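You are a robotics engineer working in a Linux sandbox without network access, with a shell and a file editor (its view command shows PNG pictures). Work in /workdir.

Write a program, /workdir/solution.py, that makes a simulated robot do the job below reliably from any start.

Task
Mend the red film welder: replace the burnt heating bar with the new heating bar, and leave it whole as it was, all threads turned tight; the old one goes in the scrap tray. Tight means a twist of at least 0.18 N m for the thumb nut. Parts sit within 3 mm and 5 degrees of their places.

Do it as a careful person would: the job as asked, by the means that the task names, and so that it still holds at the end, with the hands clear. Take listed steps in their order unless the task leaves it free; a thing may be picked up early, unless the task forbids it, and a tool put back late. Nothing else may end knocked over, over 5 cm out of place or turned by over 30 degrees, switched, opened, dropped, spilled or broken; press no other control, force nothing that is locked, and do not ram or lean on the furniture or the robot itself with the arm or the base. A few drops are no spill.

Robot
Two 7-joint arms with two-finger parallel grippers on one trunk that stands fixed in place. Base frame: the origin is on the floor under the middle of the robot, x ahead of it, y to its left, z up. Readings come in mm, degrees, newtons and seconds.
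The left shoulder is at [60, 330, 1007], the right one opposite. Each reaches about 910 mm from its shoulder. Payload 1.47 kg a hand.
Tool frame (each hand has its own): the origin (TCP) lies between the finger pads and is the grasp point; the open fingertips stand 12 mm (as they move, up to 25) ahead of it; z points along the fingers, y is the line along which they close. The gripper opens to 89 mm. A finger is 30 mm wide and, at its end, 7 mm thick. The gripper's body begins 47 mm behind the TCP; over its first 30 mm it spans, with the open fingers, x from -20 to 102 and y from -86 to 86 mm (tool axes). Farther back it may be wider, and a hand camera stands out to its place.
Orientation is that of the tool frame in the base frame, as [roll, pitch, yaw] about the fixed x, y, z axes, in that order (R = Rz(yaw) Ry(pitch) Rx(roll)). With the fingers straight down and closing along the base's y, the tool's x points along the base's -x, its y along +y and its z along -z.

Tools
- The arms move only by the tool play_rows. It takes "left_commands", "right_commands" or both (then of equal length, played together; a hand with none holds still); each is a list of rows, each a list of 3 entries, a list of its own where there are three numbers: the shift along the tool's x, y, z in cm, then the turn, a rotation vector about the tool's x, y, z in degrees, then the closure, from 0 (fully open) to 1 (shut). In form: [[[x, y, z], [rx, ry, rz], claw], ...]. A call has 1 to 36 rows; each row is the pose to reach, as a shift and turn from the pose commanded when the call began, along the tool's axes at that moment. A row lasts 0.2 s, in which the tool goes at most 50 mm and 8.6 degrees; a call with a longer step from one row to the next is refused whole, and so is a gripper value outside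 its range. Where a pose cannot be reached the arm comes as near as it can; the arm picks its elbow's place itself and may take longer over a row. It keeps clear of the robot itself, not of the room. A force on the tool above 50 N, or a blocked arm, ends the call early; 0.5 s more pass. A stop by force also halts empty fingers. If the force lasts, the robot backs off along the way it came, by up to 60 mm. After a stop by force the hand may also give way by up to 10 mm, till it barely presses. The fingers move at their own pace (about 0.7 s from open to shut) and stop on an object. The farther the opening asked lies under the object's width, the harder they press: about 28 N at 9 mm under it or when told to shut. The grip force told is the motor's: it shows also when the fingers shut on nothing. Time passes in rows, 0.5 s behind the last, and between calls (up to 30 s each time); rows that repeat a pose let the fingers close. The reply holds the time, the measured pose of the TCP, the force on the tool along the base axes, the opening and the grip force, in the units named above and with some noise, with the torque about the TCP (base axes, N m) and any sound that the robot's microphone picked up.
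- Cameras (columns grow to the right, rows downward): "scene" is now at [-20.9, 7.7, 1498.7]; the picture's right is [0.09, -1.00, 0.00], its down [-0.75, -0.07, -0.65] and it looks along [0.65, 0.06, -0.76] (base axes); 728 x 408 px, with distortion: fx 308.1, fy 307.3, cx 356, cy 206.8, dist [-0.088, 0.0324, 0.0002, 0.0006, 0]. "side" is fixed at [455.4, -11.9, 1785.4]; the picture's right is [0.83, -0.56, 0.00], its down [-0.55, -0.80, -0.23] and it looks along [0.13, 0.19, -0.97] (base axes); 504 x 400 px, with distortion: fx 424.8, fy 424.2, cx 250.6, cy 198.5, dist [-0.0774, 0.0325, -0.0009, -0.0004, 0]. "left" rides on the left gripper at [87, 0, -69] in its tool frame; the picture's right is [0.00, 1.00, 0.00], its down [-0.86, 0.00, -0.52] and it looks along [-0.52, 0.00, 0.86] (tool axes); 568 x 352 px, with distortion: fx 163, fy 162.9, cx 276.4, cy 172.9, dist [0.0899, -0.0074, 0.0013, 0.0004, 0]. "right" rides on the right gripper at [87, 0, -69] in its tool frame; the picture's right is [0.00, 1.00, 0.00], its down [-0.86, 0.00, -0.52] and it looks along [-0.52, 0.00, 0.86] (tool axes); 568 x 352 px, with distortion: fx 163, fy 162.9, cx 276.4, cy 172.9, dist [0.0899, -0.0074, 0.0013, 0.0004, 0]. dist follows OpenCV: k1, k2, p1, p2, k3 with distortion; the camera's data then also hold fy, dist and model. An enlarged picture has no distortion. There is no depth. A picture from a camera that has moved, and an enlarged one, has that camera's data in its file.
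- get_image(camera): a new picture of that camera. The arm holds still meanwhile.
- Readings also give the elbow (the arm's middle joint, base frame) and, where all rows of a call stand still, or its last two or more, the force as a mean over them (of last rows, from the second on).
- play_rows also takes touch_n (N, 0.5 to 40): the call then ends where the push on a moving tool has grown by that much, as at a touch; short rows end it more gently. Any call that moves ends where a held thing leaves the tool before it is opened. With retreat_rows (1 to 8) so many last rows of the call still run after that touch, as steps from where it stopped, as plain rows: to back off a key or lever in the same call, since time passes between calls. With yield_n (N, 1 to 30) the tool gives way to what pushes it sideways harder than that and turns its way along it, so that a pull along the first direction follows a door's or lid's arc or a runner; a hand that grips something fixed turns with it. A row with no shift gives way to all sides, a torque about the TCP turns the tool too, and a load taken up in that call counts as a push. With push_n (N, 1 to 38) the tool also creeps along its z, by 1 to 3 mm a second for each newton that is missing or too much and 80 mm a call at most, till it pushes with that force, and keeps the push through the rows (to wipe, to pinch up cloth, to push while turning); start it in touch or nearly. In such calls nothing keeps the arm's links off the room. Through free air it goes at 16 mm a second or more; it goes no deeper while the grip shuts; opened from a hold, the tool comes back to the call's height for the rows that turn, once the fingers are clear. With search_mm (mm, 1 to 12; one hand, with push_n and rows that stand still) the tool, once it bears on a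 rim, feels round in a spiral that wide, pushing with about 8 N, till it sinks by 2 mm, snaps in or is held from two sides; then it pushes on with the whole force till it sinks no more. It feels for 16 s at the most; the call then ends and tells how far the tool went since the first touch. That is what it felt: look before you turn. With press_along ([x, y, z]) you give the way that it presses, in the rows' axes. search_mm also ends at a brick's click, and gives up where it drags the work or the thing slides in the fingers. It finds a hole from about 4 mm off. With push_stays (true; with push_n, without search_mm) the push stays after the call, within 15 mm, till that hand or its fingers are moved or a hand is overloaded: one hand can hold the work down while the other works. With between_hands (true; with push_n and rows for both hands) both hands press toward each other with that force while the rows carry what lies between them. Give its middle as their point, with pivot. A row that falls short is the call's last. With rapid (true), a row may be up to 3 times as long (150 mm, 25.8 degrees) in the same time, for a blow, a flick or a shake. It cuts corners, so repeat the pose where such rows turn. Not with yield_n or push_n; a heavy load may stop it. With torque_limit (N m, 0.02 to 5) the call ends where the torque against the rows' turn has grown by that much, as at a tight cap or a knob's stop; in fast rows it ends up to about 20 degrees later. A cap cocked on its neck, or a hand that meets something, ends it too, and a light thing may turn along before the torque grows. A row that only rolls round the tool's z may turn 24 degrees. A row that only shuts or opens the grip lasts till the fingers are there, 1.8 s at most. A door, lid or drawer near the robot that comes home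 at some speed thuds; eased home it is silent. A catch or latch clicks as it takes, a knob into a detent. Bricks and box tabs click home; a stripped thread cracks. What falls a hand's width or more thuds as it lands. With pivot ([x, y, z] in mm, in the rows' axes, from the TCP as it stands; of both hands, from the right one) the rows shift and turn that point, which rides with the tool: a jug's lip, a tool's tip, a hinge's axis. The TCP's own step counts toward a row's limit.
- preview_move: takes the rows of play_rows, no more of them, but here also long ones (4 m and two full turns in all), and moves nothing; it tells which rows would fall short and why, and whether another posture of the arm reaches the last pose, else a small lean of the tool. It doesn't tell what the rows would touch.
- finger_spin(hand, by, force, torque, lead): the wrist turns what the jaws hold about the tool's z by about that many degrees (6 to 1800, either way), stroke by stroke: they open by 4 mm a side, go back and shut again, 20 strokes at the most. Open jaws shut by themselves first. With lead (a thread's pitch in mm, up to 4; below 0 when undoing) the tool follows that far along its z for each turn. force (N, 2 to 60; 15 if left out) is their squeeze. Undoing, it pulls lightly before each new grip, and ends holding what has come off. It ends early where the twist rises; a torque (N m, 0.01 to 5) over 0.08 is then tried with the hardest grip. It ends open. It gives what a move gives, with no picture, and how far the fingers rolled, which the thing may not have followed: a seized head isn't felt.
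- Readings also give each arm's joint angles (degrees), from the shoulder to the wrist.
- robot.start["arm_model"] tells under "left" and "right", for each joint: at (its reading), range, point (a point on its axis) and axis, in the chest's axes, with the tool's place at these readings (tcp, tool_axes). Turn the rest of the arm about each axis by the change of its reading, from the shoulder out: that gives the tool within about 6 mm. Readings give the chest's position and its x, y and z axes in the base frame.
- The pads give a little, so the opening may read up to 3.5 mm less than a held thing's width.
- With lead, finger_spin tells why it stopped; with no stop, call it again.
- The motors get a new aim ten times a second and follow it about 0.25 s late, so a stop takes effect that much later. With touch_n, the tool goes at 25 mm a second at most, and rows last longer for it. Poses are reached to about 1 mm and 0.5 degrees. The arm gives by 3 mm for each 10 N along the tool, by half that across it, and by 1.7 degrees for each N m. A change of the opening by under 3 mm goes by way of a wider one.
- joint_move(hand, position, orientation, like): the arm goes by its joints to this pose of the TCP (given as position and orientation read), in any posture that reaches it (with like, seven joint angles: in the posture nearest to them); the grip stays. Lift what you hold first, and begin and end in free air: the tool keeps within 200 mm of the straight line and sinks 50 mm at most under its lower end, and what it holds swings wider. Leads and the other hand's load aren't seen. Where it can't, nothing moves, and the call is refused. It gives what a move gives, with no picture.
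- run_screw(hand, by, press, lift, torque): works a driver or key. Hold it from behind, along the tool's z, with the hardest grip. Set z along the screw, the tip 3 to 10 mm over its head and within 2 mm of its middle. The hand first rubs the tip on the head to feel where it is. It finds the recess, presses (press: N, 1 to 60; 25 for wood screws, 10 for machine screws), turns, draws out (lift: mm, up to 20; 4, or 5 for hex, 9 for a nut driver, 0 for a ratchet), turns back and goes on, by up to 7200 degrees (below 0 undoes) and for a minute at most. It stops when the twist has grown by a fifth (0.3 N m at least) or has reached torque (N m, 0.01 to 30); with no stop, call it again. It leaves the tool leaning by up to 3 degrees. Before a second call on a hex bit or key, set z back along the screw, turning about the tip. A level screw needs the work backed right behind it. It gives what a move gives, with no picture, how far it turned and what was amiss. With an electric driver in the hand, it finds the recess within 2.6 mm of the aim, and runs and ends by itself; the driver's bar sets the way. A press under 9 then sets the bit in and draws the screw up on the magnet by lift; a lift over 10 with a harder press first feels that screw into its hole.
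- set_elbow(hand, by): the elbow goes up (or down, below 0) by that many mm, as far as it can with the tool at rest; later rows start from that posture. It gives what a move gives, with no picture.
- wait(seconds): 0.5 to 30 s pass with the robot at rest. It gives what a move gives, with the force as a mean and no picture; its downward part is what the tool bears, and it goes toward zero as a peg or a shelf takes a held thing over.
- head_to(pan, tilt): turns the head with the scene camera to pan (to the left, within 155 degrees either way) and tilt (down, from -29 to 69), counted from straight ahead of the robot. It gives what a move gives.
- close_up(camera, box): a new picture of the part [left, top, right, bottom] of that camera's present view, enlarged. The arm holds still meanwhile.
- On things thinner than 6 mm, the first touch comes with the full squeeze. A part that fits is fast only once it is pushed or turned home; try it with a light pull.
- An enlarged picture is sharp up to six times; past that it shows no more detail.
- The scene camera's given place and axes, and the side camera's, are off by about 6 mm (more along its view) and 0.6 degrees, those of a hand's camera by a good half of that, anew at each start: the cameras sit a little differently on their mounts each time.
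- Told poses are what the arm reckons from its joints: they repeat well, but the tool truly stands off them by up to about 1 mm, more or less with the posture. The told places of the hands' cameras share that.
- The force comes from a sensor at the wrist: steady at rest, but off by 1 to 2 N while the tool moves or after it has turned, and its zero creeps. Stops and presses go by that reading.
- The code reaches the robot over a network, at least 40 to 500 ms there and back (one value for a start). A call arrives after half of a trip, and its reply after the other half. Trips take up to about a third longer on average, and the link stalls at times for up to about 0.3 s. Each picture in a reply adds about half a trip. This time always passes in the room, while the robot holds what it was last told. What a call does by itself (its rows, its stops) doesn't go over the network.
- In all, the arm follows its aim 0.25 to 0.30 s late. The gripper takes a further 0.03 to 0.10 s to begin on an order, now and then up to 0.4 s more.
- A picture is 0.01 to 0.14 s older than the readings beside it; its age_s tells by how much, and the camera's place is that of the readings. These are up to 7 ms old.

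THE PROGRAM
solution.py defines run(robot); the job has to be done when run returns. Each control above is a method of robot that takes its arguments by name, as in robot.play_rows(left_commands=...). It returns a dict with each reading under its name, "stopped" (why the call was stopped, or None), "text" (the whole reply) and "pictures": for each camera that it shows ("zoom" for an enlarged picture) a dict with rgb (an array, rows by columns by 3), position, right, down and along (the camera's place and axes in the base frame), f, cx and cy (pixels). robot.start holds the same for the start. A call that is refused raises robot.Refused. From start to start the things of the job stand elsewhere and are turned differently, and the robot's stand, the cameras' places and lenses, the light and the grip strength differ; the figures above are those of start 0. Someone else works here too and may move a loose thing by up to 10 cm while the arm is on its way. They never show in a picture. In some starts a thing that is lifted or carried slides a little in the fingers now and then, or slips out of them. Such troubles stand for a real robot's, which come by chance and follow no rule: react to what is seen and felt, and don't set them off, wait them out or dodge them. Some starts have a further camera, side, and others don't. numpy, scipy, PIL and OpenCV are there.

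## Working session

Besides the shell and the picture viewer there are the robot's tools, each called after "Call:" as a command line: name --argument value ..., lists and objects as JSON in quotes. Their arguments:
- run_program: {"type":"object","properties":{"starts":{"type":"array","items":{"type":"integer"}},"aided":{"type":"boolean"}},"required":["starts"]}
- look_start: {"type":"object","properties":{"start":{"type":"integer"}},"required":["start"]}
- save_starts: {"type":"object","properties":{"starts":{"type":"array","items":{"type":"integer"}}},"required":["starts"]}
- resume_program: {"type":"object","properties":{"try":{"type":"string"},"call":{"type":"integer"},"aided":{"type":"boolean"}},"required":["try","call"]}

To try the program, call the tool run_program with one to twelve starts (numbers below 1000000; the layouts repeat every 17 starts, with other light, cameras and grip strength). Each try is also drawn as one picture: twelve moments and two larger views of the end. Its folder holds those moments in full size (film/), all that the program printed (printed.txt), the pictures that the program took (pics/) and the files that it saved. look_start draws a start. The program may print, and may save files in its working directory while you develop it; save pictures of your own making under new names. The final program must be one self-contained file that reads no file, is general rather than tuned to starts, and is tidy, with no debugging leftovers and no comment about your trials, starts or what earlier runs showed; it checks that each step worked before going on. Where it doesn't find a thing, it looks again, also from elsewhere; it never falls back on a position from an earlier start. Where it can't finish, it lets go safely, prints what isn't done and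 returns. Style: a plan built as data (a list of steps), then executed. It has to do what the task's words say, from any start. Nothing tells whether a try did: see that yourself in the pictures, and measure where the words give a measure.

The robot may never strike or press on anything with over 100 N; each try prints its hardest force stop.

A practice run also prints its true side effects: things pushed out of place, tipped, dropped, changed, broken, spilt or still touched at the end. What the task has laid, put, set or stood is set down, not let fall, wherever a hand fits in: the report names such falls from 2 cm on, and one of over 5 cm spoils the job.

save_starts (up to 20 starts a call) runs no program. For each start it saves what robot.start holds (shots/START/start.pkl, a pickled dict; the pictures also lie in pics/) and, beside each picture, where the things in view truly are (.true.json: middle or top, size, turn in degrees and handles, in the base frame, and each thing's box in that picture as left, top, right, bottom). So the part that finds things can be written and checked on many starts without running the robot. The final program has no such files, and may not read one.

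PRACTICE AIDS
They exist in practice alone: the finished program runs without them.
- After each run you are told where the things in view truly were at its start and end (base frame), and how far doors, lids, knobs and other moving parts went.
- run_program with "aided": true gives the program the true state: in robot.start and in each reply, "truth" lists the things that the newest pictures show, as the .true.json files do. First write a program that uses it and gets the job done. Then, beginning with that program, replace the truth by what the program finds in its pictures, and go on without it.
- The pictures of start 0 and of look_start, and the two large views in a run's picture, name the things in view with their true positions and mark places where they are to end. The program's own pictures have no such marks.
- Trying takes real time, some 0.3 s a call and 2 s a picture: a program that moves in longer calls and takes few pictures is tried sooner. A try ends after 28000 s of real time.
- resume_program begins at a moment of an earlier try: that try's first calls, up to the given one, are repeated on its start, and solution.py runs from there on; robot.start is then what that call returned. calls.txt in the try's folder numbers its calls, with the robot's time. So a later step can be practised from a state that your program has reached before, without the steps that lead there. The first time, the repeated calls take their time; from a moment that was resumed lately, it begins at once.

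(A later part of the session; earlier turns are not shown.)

```bash
cd /workdir && sed -n 400,800p dev/p5_job.py
```

```text
        """Set the held part down at the best of some places."""
        bench, part = self.bench, hand.held
        for _ in range(4):
            pose, target = self.place_for(hand, options)
            self.go(hand, raised(pose, HOVER))
            if hand.calibrated and not part.inverted:
                self.measure_held(hand)
                pose = hand.poses_for([hand.hold], [target])[0]
            self.shift(hand, raised(pose, HOVER - 10))
            if self.lower(hand, pose) < (6 if hand.calibrated else 10):
                fit = hand.hold.on(hand.frame)
                return self.release(hand, level(fit.position, fit.yaw, bench.floor_under(part, fit) + part.size[2]))
            options = [option for option in options if flat_distance(option[0].position, target.position) > 30]
            self.shift(hand, raised(pose, HOVER))
        raise Trouble(f'the {part.name} meets something wherever it is set down')

    def holder(self, part):
        return next((hand for hand in self.hands if hand.held is part), None)

    def nudge(self, part):
        """Slide or topple a part that cannot be gripped as it lies, with the tips of the shut fingers."""
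        plan = self.bench.plan_nudge(part, self.hands)
        hand, shift = plan.hand, np.append(plan.shift, np.zeros(3))
        self.go(hand, raised(plan.pose, HOVER), 0.0)
        touched = self.feel(hand, raised(plan.pose, 0 if part.is_on_edge else -8), 4.0)
        if touched:
            hand.press(between(hand.aim, hand.aim + shift, 4, 8))
        elif part.is_on_edge:
            self.feel(hand, hand.aim + shift, 4.0)
        self.shift(hand, at_height(hand.aim, plan.pose[2] + HOVER), step=10)
        self.bench.snags.clear()
        self.bench.nudges.append((part.middle, plan.shift))
        for mover, fit in plan.outcome.items():
            mover.fit, mover.lies = fit, 'lost'
        for mover in plan.outcome:
            if not self.measure_anew(hand, mover, mover.fit):
                self.refind(mover)

    def fetch(self, part, targets):
        """Get a part into a hand that can take it to one of the places that targets() gives."""
        bench = self.bench
        for _ in range(8):
            if self.holder(part):
                return self.holder(part)
            carry = bench.plan_fetch(part, self.hands, targets())
            if carry.hand:
                if self.pick(carry.hand, part, carry.hold) and carry.relay:
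                    self.set_down(carry.hand, [(carry.target, 0.0)] + bench.free_options(part, self.hands, 30))
            elif part.lies == 'bench':
                self.nudge(part)
            else:
                raise Trouble(f'the {part.name} is out of reach')
        raise Trouble(f'the {part.name} could not be picked up')

    def lay_between_hands(self, part):
        def places():
            return self.bench.free_options(part, self.hands, 60)

        self.set_down(self.fetch(part, places), places())

    def feel_face(self, hand, pose, depth):
        """Touch a part with the shut fingers. Returns the pose at which they reach so deep past its face."""
        self.travel(hand, backed(pose, depth + 10), 0.0)
        if not self.feel(hand, backed(pose, depth - 7), 0.8):
            raise Trouble(f'the {hand.name} hand feels nothing')
        beyond = frame_of(pose).local(hand.pose[:3])[2]
        self.shift(hand, backed(hand.aim, 4))
        return backed(pose, tip_depth(NUT_GAP - 10) - tip_depth(0) - depth - beyond)

    def pass_on(self, part, plan):
        """Hand a part over in the air."""
        giver, taker, gap = plan.giver, plan.taker, part.size[1] + 16
        self.go(giver, upright_behind(plan.pose))
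        self.travel(giver, plan.pose, None)
        pose = taker.poses_for([plan.take], [part.flipped(giver.hold.on(giver.frame))])[0]
        self.travel(taker, upright_behind(pose), gap)
        self.travel(taker, backed(pose, HANDOVER_RUN), gap)
        pose = self.feel_face(taker, pose, TIP - plan.take.position[2]) if part.is_nut else backed(pose, -1.5)
        taker.set_gap(gap)
        self.feel(taker, pose, 6, 5.0)
        self.check_move(giver, taker.set_gap(0))
        if abs(taker.gap - giver.gap) > 1.5:
            raise Trouble(f'the {taker.name} hand does not get hold of the {part.name}')
        giver.held, taker.held, taker.hold, part.inverted = None, part, plan.take, False

    def turn_over(self, part):
        """Bring an inverted part to lie the right way up."""
        bench = self.bench
        for _ in range(6):
            plan = bench.plan_handover(part, self.hands) if bench.is_aside(part) else Handover(np.inf)
            if not plan.giver:
                self.lay_between_hands(part)
            elif self.pick(plan.giver, part, plan.give):
                try:
                    self.pass_on(part, plan)
                finally:
                    self.part_hands()
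                self.lay_between_hands(part)
            if not part.inverted:
                return
        raise Trouble(f'the {part.name} could not be turned over')

    def part_hands(self):
        """After a handover: take the empty hands away, each to its own side."""
        for hand in self.hands:
            if not hand.held and abs(hand.aim[5]) > 60:
                hand.set_gap(NUT_GAP + 6)
                self.shift(hand, backed(hand.aim, HANDOVER_RUN), step=10)
                self.travel(hand, upright_behind(backed(hand.aim, -HANDOVER_RUN)), None)
                self.park(hand)

    def slide_on(self, hand, pose):
        """Lower the held part over the studs to the pose; where it catches, feel for the holes. Tells whether it is on."""
        for searches_left in (2, 1, 0):
            self.feel(hand, at_height(hand.aim, pose[2] - 3), 1.0)
            if hand.pose[2] < pose[2] + (2.5 if hand.held.is_nut else 7.5):
                self.measure_held(hand)
                return self.bench.off_studs(hand.held, hand.hold.on(hand.frame)) < 2.5
            if searches_left:
                hand.press([hand.aim] * 2, search_mm=2.5)
        return False

    # The nuts.

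    def turning_pose(self, nut, lean, heading, top):
        """The pose at which the fingers hold a nut on its stud, with its top at this height."""
        return pose_with(nut.hold(15, 0, lean).position, FLAT * self.bench.seat(nut).position + UP * top, heading, lean)

    def stroke(self, way, nut, by, pace, press=0.0, **options):
        """Turn the held nut about its stud, following the thread. Returns the angle turned and whether a twist ended it."""
        hand, lean = way.hand, way.lean
        first, top = hand.aim[3], frame_of(hand.aim).place(nut.hold(15, 0, lean).position)[2]
        pace, turns = min(pace, 8.3) if lean else pace, [0.0]
        while turns[-1] < abs(by):
            left = abs(by) - turns[-1]
            turns.append(turns[-1] + min(pace, 5.0 * len(turns), left, max(5.0, 0.6 * left)))
        stopped = hand.play([self.turning_pose(nut, lean, first + turn, top - press + turn * PITCH / 360)
                             for turn in np.sign(by) * np.array(turns[1:])], **options)
        turned = hand.aim[3] - first
        height = np.clip(nut.fit.position[2] + turned * PITCH / 360, nut.seat[2], nut.seat[2] + THREAD_TRAVEL)
        nut.fit = level(nut.fit.position, nut.fit.yaw + turned, height)
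        if stopped and 'torque' not in stopped:
            raise Trouble(f'turning the {nut.name} was stopped: {stopped}')
        return abs(turned), bool(stopped)

    def regrip(self, way, nut, heading):
        """Open, swing back round the nut to a heading, and shut again."""
        hand = way.hand
        headings = np.linspace(hand.aim[3], heading, 2 + int(abs(heading - hand.aim[3]) / (8.3 if way.lean else 23.5)))
        poses = [self.turning_pose(nut, way.lean, at, nut.fit.position[2]) for at in headings[1:]]
        stopped = hand.play([hand.aim] + poses + [poses[-1]] * 2, [NUT_GAP] * (len(poses) + 2) + [0.0])
        if stopped or abs(hand.gap - nut.size[1] + 1) > 3.5:
            raise Trouble(f'the fingers lost the {nut.name}')

    @staticmethod
    def on_flats(nut, heading, sense):
        """The first heading from this one on, going in this sense, at which the fingers meet the nut's flats."""
        return heading + sense * ((sense * (nut.fit.yaw + 15 - heading)) % 30)

    def holds_fast(self, hand):
        """Pull lightly: a nut on its thread holds the hand back."""
        start, height = hand.aim.copy(), hand.pose[2]
        self.shift(hand, raised(start, 1.6), step=0.8, rest=2)
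        fast = hand.pose[2] - height < 0.9
        if fast:
            self.shift(hand, start)
        return fast

    def grip_on_stud(self, nut, sense):
        """Take hold of a nut that sits on its stud, at the start of a stroke in this sense."""
        bench = self.bench
        way = bench.plan_strokes(nut, self.hands)
        if not way.hand.calibrated:
            self.calibrate(way.hand, nut)
            way = bench.plan_strokes(nut, [way.hand])
        start, top = way.low if sense > 0 else way.high, nut.fit.position[2]
        self.locate_welder(way.hand, [nut], self.turning_pose(nut, way.lean, start + 15 * sense, top + HOVER))
        self.take(way.hand, nut, self.turning_pose(nut, way.lean, self.on_flats(nut, start, sense), top), 42.0)
        return way

    def unscrew(self, nut):
        way = self.grip_on_stud(nut, 1)
        first, total = way.hand.aim[3], (nut.fit.position[2] - nut.seat[2]) * 360 / PITCH
        while total < 2.5 * THREAD_TURN:
            total += self.stroke(way, nut, 30 * ((way.high - first) // 30), 23.5)[0]
            if total > THREAD_TURN + 40 and not self.holds_fast(way.hand):
                return self.lift(way.hand, nut, nut.hold(15, 0, way.lean))
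            self.regrip(way, nut, first)
        raise Trouble(f'the {nut.name} does not come off')

    def nut_turned(self, hand, nut, since):
        """Open the fingers and see how far the nut has gone down from this heading."""
        hand.set_gap(NUT_GAP + 6)
        _, fit = self.sight(hand, NUT_MARK, nut.fit, 3)
        if fit.support > SURE:
            nut.fit = level(nut.fit.position, fit.yaw, nut.fit.position[2])
        return wrap(since - nut.fit.yaw, 30)

    def tighten(self, way, nut):
        """Turn a nut against its seat in short strokes, until it stands up to their twist. Tells whether it does."""
        hand, twists = way.hand, []
        self.nut_turned(hand, nut, 0)
        for _ in range(7):
            before, idle = nut.fit.yaw, hand.twist
            self.regrip(way, nut, self.on_flats(nut, np.clip(hand.aim[3] + 15, way.low + 45, way.high), -1))
            self.stroke(way, nut, -9, 3.0, torque_limit=HARDEST_TWIST)
            twists.append(hand.twist - idle)
            if self.nut_turned(hand, nut, before) < 3 and twists[-1] > AIMED_TWIST:
                return True
            if len(twists) > 1 and max(twists[-2:]) < 0.1:
                return False
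        return np.median(twists[-3:]) > TIGHT_TWIST

    def run_down(self, nut):
        """Turn a nut down its thread until it is tight, and let go."""
        way, total = self.grip_on_stud(nut, -1), 0.0
        hand = way.hand
        while total < 1.8 * THREAD_TURN:
            turned, snug = self.stroke(way, nut, -30 * ((hand.aim[3] - way.low) // 30), 12.0, 0.7 * (total < 900),
                                       torque_limit=SNUG_TWIST)
            total += turned
            if snug and self.tighten(way, nut):
                hand.set_gap(NUT_GAP + 6)
                self.shift(hand, raised(hand.aim, HOVER), step=15)
                return hand
            self.regrip(way, nut, self.on_flats(nut, way.high, -1))
        raise Trouble(f'the {nut.name} does not get tight')

    # The steps.

    def survey(self):
        bench, bar = self.bench, self.bench.new_bar
        self.draw_back()
        view = self.find_furniture()
        guesses = self.scene_guesses(bar, RAIL_TOP)
        if guesses and guesses[0].support > 0.5:
            bar.fit = level(guesses[0].position, guesses[0].yaw, RAIL_TOP + bar.size[2])
        else:
            bar.fit = level(bench.board.position, bench.board.yaw)
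            self.refind(bar)
        rails = find_rails(view, bar.fit)
        bench.rails = rails if rails.support > 0.15 else None
        bench.put(bar, level(bar.fit.position, bench.welder.yaw + wrap(bar.fit.yaw - bench.welder.yaw, 180), bar.fit.position[2]))

    def prepare(self):
        bench = self.bench
        self.calibrate(bench.plan_strokes(bench.outer_nut, self.hands).hand, bench.outer_nut)
        bench.keep_room(self.hands)

    def lay_aside(self, part):
        bench = self.bench
        if self.whereabouts(part) == 'welder' and part.is_nut:
            self.unscrew(part)
        if not bench.is_aside(part):
            hand = self.fetch(part, lambda: bench.parking_options(part, self.hands))
            self.set_down(hand, bench.parking_options(part, [hand]))

    def locate_tray(self, hand):
        bench = self.bench
        for height in (130, 190, 160):
            view = self.look_from_above(hand, bench.tray.place([(x, 0, TRAY_RIM) for x in (-130, 130)]), height)
            tray = find_tray(view, bench.tray.position, 140)
            if tray.support > 0.6:
                bench.tray, moved = tray, flat_distance(tray.position, bench.tray.position)
                if moved < 20:
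                    return
        raise Trouble('the scrap tray is not to be seen')

    def scrap(self, part):
        """A part that has fallen into the tray is taken up again and laid down, if it can be gripped."""
        bench = self.bench
        self.whereabouts(part)
        hand = self.holder(part) or self.hands_for(bench.tray.position)[0]
        self.locate_tray(hand)
        if not bench.is_in_tray(part) or bench.plan_fetch(part, self.hands, bench.tray_options(part)).hand:
            hand = self.fetch(part, lambda: bench.tray_options(part))
            self.set_down(hand, bench.tray_options(part))
            self.locate_part(hand, part, raised(hand.aim, 30), 16)
            self.locate_tray(hand)
        if not bench.is_in_tray(part):
            raise Trouble(f'the {part.name} does not lie in the tray')

    def seat_pose(self, hand):
        part = hand.held
        cost, pose, _ = self.bench.choose(hand, part, hand.hold, self.bench.seat_options(part))
        if not np.isfinite(cost):
            self.lay_aside(part)
            raise Trouble(f'the {part.name} has to be taken hold of anew')
        return pose

    def fit_on_studs(self, part):
        bench = self.bench
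        if self.whereabouts(part) == 'welder':
            return
        if part.inverted:
            self.turn_over(part)
        hand = self.fetch(part, lambda: bench.seat_options(part))
        if part.inverted:
            raise Trouble(f'the {part.name} is upside down')
        clear = STUD_TOP + part.size[2] - bench.seat(part).position[2]
        for _ in range(3):
            self.locate_welder(hand, [part] if part.is_nut else bench.nuts, raised(self.seat_pose(hand), clear + 18))
            self.measure_held(hand)
            pose = self.seat_pose(hand)
            self.go(hand, raised(pose, clear + 16))
            self.check_move(hand, hand.glide(raised(pose, clear + 3), step=6))
            hand.settle(raised(pose, clear + 3))
            if self.slide_on(hand, pose):
                return self.release(hand, Fit(bench.seat(part).position, hand.hold.on(hand.frame).axes))
            self.shift(hand, at_height(hand.aim, pose[2] + clear + 18), step=5)
        self.lay_aside(part)
        raise Trouble(f'the {part.name} does not go over the studs')

    def screw_on(self, nut):
        self.fit_on_studs(nut)
        hand = self.run_down(nut)
        fit = self.measure_in_space(hand, nut, nut.fit)
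        if fit and fit.position[2] > nut.seat[2] + 2.5:
            self.bench.put(nut, fit)
            self.unscrew(nut)
            raise Trouble(f'the {nut.name} jammed above its seat')

    def clear_hands(self):
        for hand in self.hands:
            self.park(hand)

    # After a trouble.

    def attempt(self, name, action, *arguments):
        """Tells whether the action went through."""
        try:
            action(*arguments)
        except (Trouble, self.robot.Refused) as trouble:
            print(f'{name}: {trouble}')
            return False
        return True

    def persist(self, name, action, *parts):
        """Do a step; it begins each time from where things then are. Tells whether it got done."""
        for _ in range(ATTEMPTS):
            if self.attempt(name, action, *parts):
                return True
            self.attempt('back off', self.recover)
        return False

    def recover(self):
        """Bring the hands up out of the work."""
        for hand in self.hands:
            if not hand.held and hand.opening < NUT_GAP:
                hand.set_gap(NUT_GAP)
            if hand.aim[2] < TRAVEL_HEIGHT:
                self.shift(hand, at_height(hand.aim, TRAVEL_HEIGHT), step=8)

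    def put_down_anyhow(self, hand):
        """Set down what a hand holds: at a free place, or else right where it is."""
        with contextlib.suppress(Trouble):
            self.set_down(hand, self.bench.parking_options(hand.held, [hand]))
        if hand.held:
            self.feel(hand, at_height(hand.aim, TABLE_TOP), 3.0, 4.0)
            self.release(hand, hand.hold.on(hand.frame))

    def give_up(self):
        for hand in self.hands:
            if hand.held:
                self.attempt('set down what is held', self.put_down_anyhow, hand)
        if self.bench.welder:
            self.attempt('take the hands clear', self.clear_hands)


def make_plan(job):
    """The steps in their order: (name, action, parts)."""
    bench = job.bench
    return [
        ('look over the bench', job.survey, ()),
        ('look closely at the welder', job.prepare, ()),
        ('take off the outer thumb nut', job.lay_aside, (bench.outer_nut,)),
        ('take off the thumb nut at the hinge', job.lay_aside, (bench.inner_nut,)),
        ('take off the bar cover', job.lay_aside, (bench.cover,)),
        ('put the burnt heating bar in the scrap tray', job.scrap, (bench.old_bar,)),
        ('fit the new heating bar', job.fit_on_studs, (bench.new_bar,)),
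        ('fit the bar cover', job.fit_on_studs, (bench.cover,)),
        ('screw on the thumb nut at the hinge', job.screw_on, (bench.inner_nut,)),
        ('screw on the outer thumb nut', job.screw_on, (bench.outer_nut,)),
        ('take the hands clear', job.clear_hands, ()),
    ]


def run(robot):
    job = Job(robot)
    plan = make_plan(job)
    for number, (name, action, parts) in enumerate(plan):
        if not job.persist(name, action, *parts):
            job.give_up()
            print('Not done: ' + '; '.join(name for name, _, _ in plan[number:]))
            return
    print('The welder is mended.')
```

```bash
cd /workdir && cat dev/p3_parts.py
```

```text
# ---------------------------------------------------------------- the things

BOARD_TOP, TABLE_TOP = 740.0, 730.0
BED_TOP, SLEEVE_TOP, STUD_TOP = 784.0, 799.7, 811.0
TRAY_FLOOR, TRAY_RIM, RAIL_TOP = 744.0, 765.0, 750.0
HOLE_X, PITCH, THREAD_TRAVEL = 95.0, 1.0, 6.0
COLLAR_RADIUS, COLLAR_HEIGHT = 6.9, 4.0

# Shapes in frames that lie on the floor; the welder's is midway between its studs, with x away from the hinge.
TABLE = block(4000, 4000, 0, TABLE_TOP)
SLAB = block(884, 344, 0, BOARD_TOP)
BOARD = block(880, 340, BOARD_TOP - 1, BOARD_TOP)
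TRAY = block(260, 85, BOARD_TOP, TRAY_RIM)
TRAY_SHELL = ([block(260, 85, BOARD_TOP, TRAY_FLOOR)] + [block(260, 3, BOARD_TOP, TRAY_RIM, y=y) for y in (-41, 41)]
              + [block(3, 85, BOARD_TOP, TRAY_RIM, x=x) for x in (-128.5, 128.5)])
RAILS = [block(190, 10, BOARD_TOP, RAIL_TOP, y=y) for y in (-55, 55)]
WELDER_BASE = block(298, 74, 747, BED_TOP, x=-30)
WELDER_STACK = block(224, 28, BED_TOP, 798)
STACK_WITH_NUTS = block(224, 28, BED_TOP, 814)
STUDS = [block(6, 6, BED_TOP, STUD_TOP, x=x) for x in (-HOLE_X, HOLE_X)]
WELDER_HINGE = block(32, 44, 780, 831, x=-162)
ARM_FRAME = Fit(np.array([-162.0, 0.0, 825.0]), Rotation.from_euler('y', -112, degrees=True).as_matrix())
WELDER_ARM = block(270, 34, -10, 12, x=130).on(ARM_FRAME)
ARM_PAD = block(160, 20, -22, -10, x=162).on(ARM_FRAME)
ARM_HANDLE = block(70, 30, 12, 24, x=228).on(ARM_FRAME)
WELDER_LEVER = [WELDER_ARM, ARM_PAD, ARM_HANDLE]
UNDER_ARM = block(130, 40, TABLE_TOP, BED_TOP, x=-215)

NUT_MARK = Mark(polyline([14 * unit(30 * k)[:2] for k in range(13)], 1.8) + ring(3.3, 24, 1.3), 14.0, (0, 10, 20))
BAR_MARK = Mark(ring(3.8, 24) + polyline([(-18, 9), (12, 9), (12, -9), (-18, -9)], 2.0), 7.0)
COVER_MARK = Mark(ring(3.8, 24) + polyline([(-18, 13), (17, 13), (17, -13), (-18, -13)], 2.5), 8.0)
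BED_END = (polyline([(-22, 15), (15, 15)], 3.0) + polyline([(15, 15), (15, -15)], 1.2)
           + polyline([(15, -15), (-22, -15)], 3.0)).on(level((0, 0), 0, BED_TOP - STUD_TOP))
STUD_IN_BED = Stud(BED_END, 3.0, thread=STUD_TOP - SLEEVE_TOP)
STUD_IN_BAR = replace(STUD_IN_BED, covers=(block(214, 18, BED_TOP - STUD_TOP, 792 - STUD_TOP, x=-HOLE_X),))
STUD_IN_COVER = replace(STUD_IN_BED, outline=COVER_MARK.outline.on(level((0, 0), 0, 800 - STUD_TOP)), firm=False)


@dataclass(eq=False)
class Part:
    """A loose part. It lies on the 'welder' or the 'bench', in a 'hand' or is 'lost'.

    Its frame lies in the face that is up. That is its underside if it is inverted: a nut then shows its collar,
    and a bar lacks the colour that its top has at paint_at from the middle. It is askew unless it lies flat.
    """
    name: str
    size: tuple
    mark: Mark
    contrast: tuple
    seat: np.ndarray
    paint_at: float = None
    lies: str = 'welder'
    fit: Fit = None
    inverted: bool = False
    askew: bool = False

    @property
    def is_nut(self):
        return self.mark is NUT_MARK

    @property
    def is_plain(self):
        """Whether its marks show level and at a known height."""
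        return not self.askew and not (self.is_nut and self.inverted)

    @property
    def is_on_edge(self):
        return self.fit.tilt > 70

    @property
    def middle(self):
        return self.fit.place(self.box.centre)

    @property
    def holes(self):
        return [level((0, 0), 0)] if self.is_nut else [level((HOLE_X, 0), 0), level((-HOLE_X, 0), 180)]

    @property
    def turns(self):
        """The turns about its upright that make no difference."""
        return [yaw_matrix(turn) for turn in range(0, 360 if self.is_nut else 1, 30)]

    @property
    def outline(self):
        if self.is_nut:
            return self.mark.outline
        return sum((self.mark.outline.on(hole) for hole in self.holes), rectangle(*self.size[:2], 6.0))

    @property
    def wire(self):
        length, width, height = self.size
        underside = level((0, 0), 0, -height)
        if self.is_nut:
            corners, hole = [length / 2 * unit(angle)[:2] for angle in range(0, 360, 30)], ring(3.1, 14)
            return prism(corners, height - COLLAR_HEIGHT, hole, (hole + ring(COLLAR_RADIUS, 16)).on(underside))
        first, second = (ring(3.55, 14).on(hole) for hole in self.holes)
        corners = np.array([(1, 1), (-1, 1), (-1, -1), (1, -1)]) * [length / 2, width / 2]
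        return prism(corners, height, first + second, (first + second).on(underside))

    @property
    def box(self):
        return block(*self.size[:2], -self.size[2], 0)

    @property
    def bottom(self):
        return self.fit.place(self.wire.points)[:, 2].min()

    def likeness(self, rgb):
        """How much each pixel looks like its bare metal. The burnt bar is darker than most of a picture, the new one lighter."""
        if self.is_nut:
            return brassiness(rgb)
        light = np.log(rgb.mean(axis=-1) + 8)
        return greyness(rgb) * ramp((light - np.median(light)) * sum(self.contrast), -0.35, -0.1)

    def rims(self, fit, more):
        return np.vstack([self.mark.rim(hole.on(fit).position, more) for hole in self.holes])

    def balls(self, fit):
        length, width, height = self.size
        centres = [(x, 0, -height / 2) for x in np.linspace(-1, 1, 1 if self.is_nut else 13) * (length - width) / 2]
        return np.column_stack([fit.place(centres), np.full(len(centres), width / 2 + 1)])

    def hold(self, turn, along, lean, depth=None):
        """Where the part lies in the tool's frame when the fingertips reach so deep; as a rule nearly to its underside."""
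        depth = depth or self.size[2] - (1.8 if self.is_nut else 0.8)
        to_corner = (FINGER_HALF_WIDTH - 0.3 * abs(lean)) * math.sin(math.radians(abs(lean)))
        pose = pose_with([-0.3 * lean, 0, TIP], along * unit(turn) + UP * (to_corner - depth), turn, lean)
        return ORIGIN.within(frame_of(pose))

    def holds(self, fit):
        """The ways to hold the part when it lies at the fit, as (cost, hold). The hand may roll where there is room below."""
        leans = (0, -10, 10, -20, 20, 30) + (-30,) * (fit.tilt > 20)
        if self.is_nut:
            return [(2 * abs(along) + 1.5 * abs(lean), self.hold(15, along, lean))
                    for lean in leans for along in ((0, -7, 7) if abs(lean) < 20 else (0,))]
        hollow = fit.tilt > 5 or BOARD_TOP + 6 < fit.position[2] - self.size[2] < BED_TOP - 6
        rolls = (0, -6, 6, -12, 12, -18, 18) if hollow else (0,)
        return [(0.5 * abs(along) + 60 * (abs(along) > 40) + 1.5 * abs(lean) + 2.5 * abs(roll),
                 self.rolled(self.hold(turn, along, lean), roll))
                for turn, along, lean, roll in itertools.product((0, 180), (0, -20, 20, -40, 40, -70, 70), leans, rolls)]

    def flipped(self, fit):
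        """The frame in the opposite face."""
        return fit.moved([0, 0, -self.size[2], 180, 0, 0])

    def rolled(self, fit, roll):
        """The fit turned about the middle line of the part's underside."""
        return fit.moved([0, 0, -self.size[2], roll, 0, 0]).moved([0, 0, self.size[2], 0, 0, 0])


def fallen_poses(part, near, floors, count):
    """Many ways in which a part may have come to rest about a place: flat, on its side or leaning."""
    random = np.random.default_rng(0)

    def either(*choices):
        return np.choose(random.integers(len(choices), size=count), [random.uniform(*choice, count) for choice in choices])

    if part.is_nut:
        shifts, order = (16, 16), 'ZXZ'
        turns = [either((0, 360)), either((0, 0), (90, 90), (180, 180), (0, 180), (0, 180)), either((0, 30))]
    else:
        shifts, order = (40, 20), 'ZYX'
        turns = [random.normal(0, 3, count), either((0, 0), (-22, 22)), either((0, 0), (0, 0), (0, 0), (90, 90), (-50, 50))]
    axes = yaw_matrix(near.yaw) @ Rotation.from_euler(order, np.column_stack(turns), degrees=True).as_matrix()
    positions = near.place(part.box.centre) + (random.uniform(-1, 1, (count, 3)) * [*shifts, 0]) @ yaw_matrix(near.yaw).T
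    positions -= axes @ part.box.centre
    positions[:, 2] = random.choice(floors, count) - (axes[:, 2] @ part.wire.points.T).min(axis=1)
    return positions, axes


def find_fallen(views, part, near, solids, floors):
    """The frame in the true top face of a part that lies anyhow among some solids, or None."""
    wire, shades = part.wire, [part.likeness(view.rgb).astype(np.float32) for view in views]
    spots = ring(8, 8).points if part.is_nut else np.array([(x, y, 0) for x in (-101, 101) for y in (-4, 0, 4)])
    spots, cores = spots + part.box.centre, part.balls(ORIGIN)[::3, :3]

    def placed(points, positions, axes):
        return positions[:, None] + points @ np.swapaxes(axes, 1, 2)

    def likely(positions, axes):
        room = np.min([box.distance(placed(cores, positions, axes)).min(axis=1) for box in solids], axis=0)
        return (room > -1) * (0.3 + 0.7 * shade_at(views, shades, placed(spots, positions, axes)))

    def doubt(axes):
        """A steep bar is easily seen in any straight rim."""
        return 0.18 * (np.abs(axes[..., 2, 2]) < 0.8) * (not part.is_nut)

    positions, axes = fallen_poses(part, near, floors, 30000)
    best = np.argsort(-likely(positions, axes), kind='stable')[:6000]
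    fits = search_poses(views, wire, positions[best], axes[best], lambda at, axes: likely(at, axes) * (1 - doubt(axes) / 2))
    if part.is_nut:
        fits += [fit.moved([0, 0, COLLAR_HEIGHT - part.size[2], 180, 0, 0]) for fit in fits[:3]]
    fits = [polish(views, wire, fit) for fit in fits]
    fits = [fit for fit in fits if fit.support > (0.72 if part.is_nut else 0.5) + doubt(fit.axes) and fit.seen > 0.4
            and likely(fit.position[None], fit.axes[None])[0] > 0.75]
    if not fits:
        return None
    fit = best_of(fits)
    if part.is_nut:
        return fit
    fit = part.flipped(fit) if fit.tilt > 90 else fit
    if part.paint_at is None:
        return fit
    painted = fit.place([[(side * part.paint_at, y, 0) for side in (-1, 1) for y in (-2, 2)]])
    return part.flipped(fit) if shade_at(views, shades, painted)[0] > 0.55 else fit


def find_block(view, shade, box, near, within, step=4, margin=20.0):
    """A first guess at a block's frame, from its colour."""
    chart = Map(view, FLAT * near + UP * box.centre[2], within + box.half[0] + margin, max(4.0, box.half[0] / 60))
    fit = match_patch(chart, shade(chart.rgb), 2 * box.half[:2], range(0, 180, step), margin, within)
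    return level(fit.position, fit.yaw)


def find_welder(view, near, within, yaw=None):
    """The arm tells the ends apart; where the heading is known it counts for little."""
    base, shade = find_block(view, redness, WELDER_BASE, near, within), redness(view.rgb)
    yaws = (base.yaw, base.yaw + 180) if yaw is None else (yaw + wrap(base.yaw - yaw, 180),)
    starts = [level(base.position - WELDER_BASE.centre[0] * unit(turn), turn) for turn in yaws]
    starts += [] if yaw is None else [level(near, yaw)]
    shape = [(WELDER_BASE, 1), (WELDER_STACK, 0), (WELDER_ARM, 1 if yaw is None else 0.1), (ARM_PAD, 0), (ARM_HANDLE, 0)]
    return max((fit_shape(view, shade, shape, start) for start in starts), key=lambda fit: fit.support * fit.seen)


def find_tray(view, near, within):
    return fit_shape(view, yellowness(view.rgb), [(TRAY, 1)], find_block(view, yellowness, TRAY, near, within))


def find_board(view, near):
    return fit_shape(view, warmth(view.rgb), [(BOARD, 1)], find_block(view, warmth, BOARD, near, 330, 3, 35.0))


def find_rails(view, bar):
    """The rails show by the dark lines beside them. A bar that lies square across them hides one end but marks their middle."""
    chart = Map(view, FLAT * bar.position + UP * (RAIL_TOP - 3), 230.0, 2.0)
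    light = chart.tones[..., 1]
    groove = ramp(cv2.morphologyEx(light, cv2.MORPH_BLACKHAT, np.ones((13, 13))), 0.05, 0.25)
    rails = match_patch(chart, groove, (150, 10), bar.yaw + 90 + np.arange(-20, 21, 2), 10, 120, pair=110)
    rails.axes = yaw_matrix(rails.yaw + 180 * (rails.local(bar.position)[0] > 0))
    along, across, _ = np.moveaxis(rails.local(chart.points), -1, 0)
    steps = np.arange(0, 120, 2)
    dark = np.array([chart.mean(groove, (np.abs(np.abs(across) - 55) < 5) & (np.abs(along - step) < 2)) for step in steps])
    end = steps[np.cumsum(dark - 0.5 * dark[:10].mean()).argmax()]
    rails.position = FLAT * rails.place([end - RAILS[0].half[0], 0, 0])
    along, across, _ = bar.local(rails.position)
    if abs(along) < 20 and abs(wrap(rails.yaw - bar.yaw - 90, 180)) < 6:
        return replace(level(bar.place([0, across, 0]), bar.yaw + 90), support=rails.support)
    return rails


def search_part(view, part, near, within, top):
    """Likely places of a part that lies flat with its top at this height, the best first."""
    centre = FLAT * near + UP * top
    chart = Map(view, centre, within + part.outline.radius, max(1.5, within / 180, 0.8 / view.scale_at(centre)))
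    if not chart.valid.any():
        return []
    shade = ramp(chart.standing_out(part.contrast, 70), 0.06, 0.2)
    spots = ramp(np.abs(chart.standing_out((0, 1, 0), 15)), 0.04, 0.25)
    angles = np.arange(0, 1 if part.is_nut else 180, 2)
    places = [match_patch(chart, shade, part.size[:2], angles, 10, within)]
    if not part.is_nut:
        places.append(match_patch(chart, spots, (5, 5), angles, 3, within, pair=2 * HOLE_X).moved([0, 0, 0, 0, 0, 90]))
    places += match_outline(chart, part.outline, angles[::2], within, 1.2, 0.08, 4, 12)
    fits = [fit_outline([view], part.outline, place, np.array([5, 5, 1, 0, 0, 3]), (4.0, 2.0, 1.0)) for place in places]
    for fit in fits:
        face = chart.mean(shade, part.box.on(fit).distance(chart.points) < 1.5)
        aparts = [np.linalg.norm(chart.points - hole.on(fit).position, axis=-1) for hole in part.holes]
        holes = np.mean([chart.mean(spots, apart < 3) - chart.mean(spots, np.abs(apart - 6.5) < 1.5) for apart in aparts])
        fit.support = (fit.support + 0.5 * face + 0.7 * ramp(holes, 0, 0.6)) / 2.2 * min(fit.seen + 0.3, 1)
    return sorted(fits, key=lambda fit: -fit.support)
```

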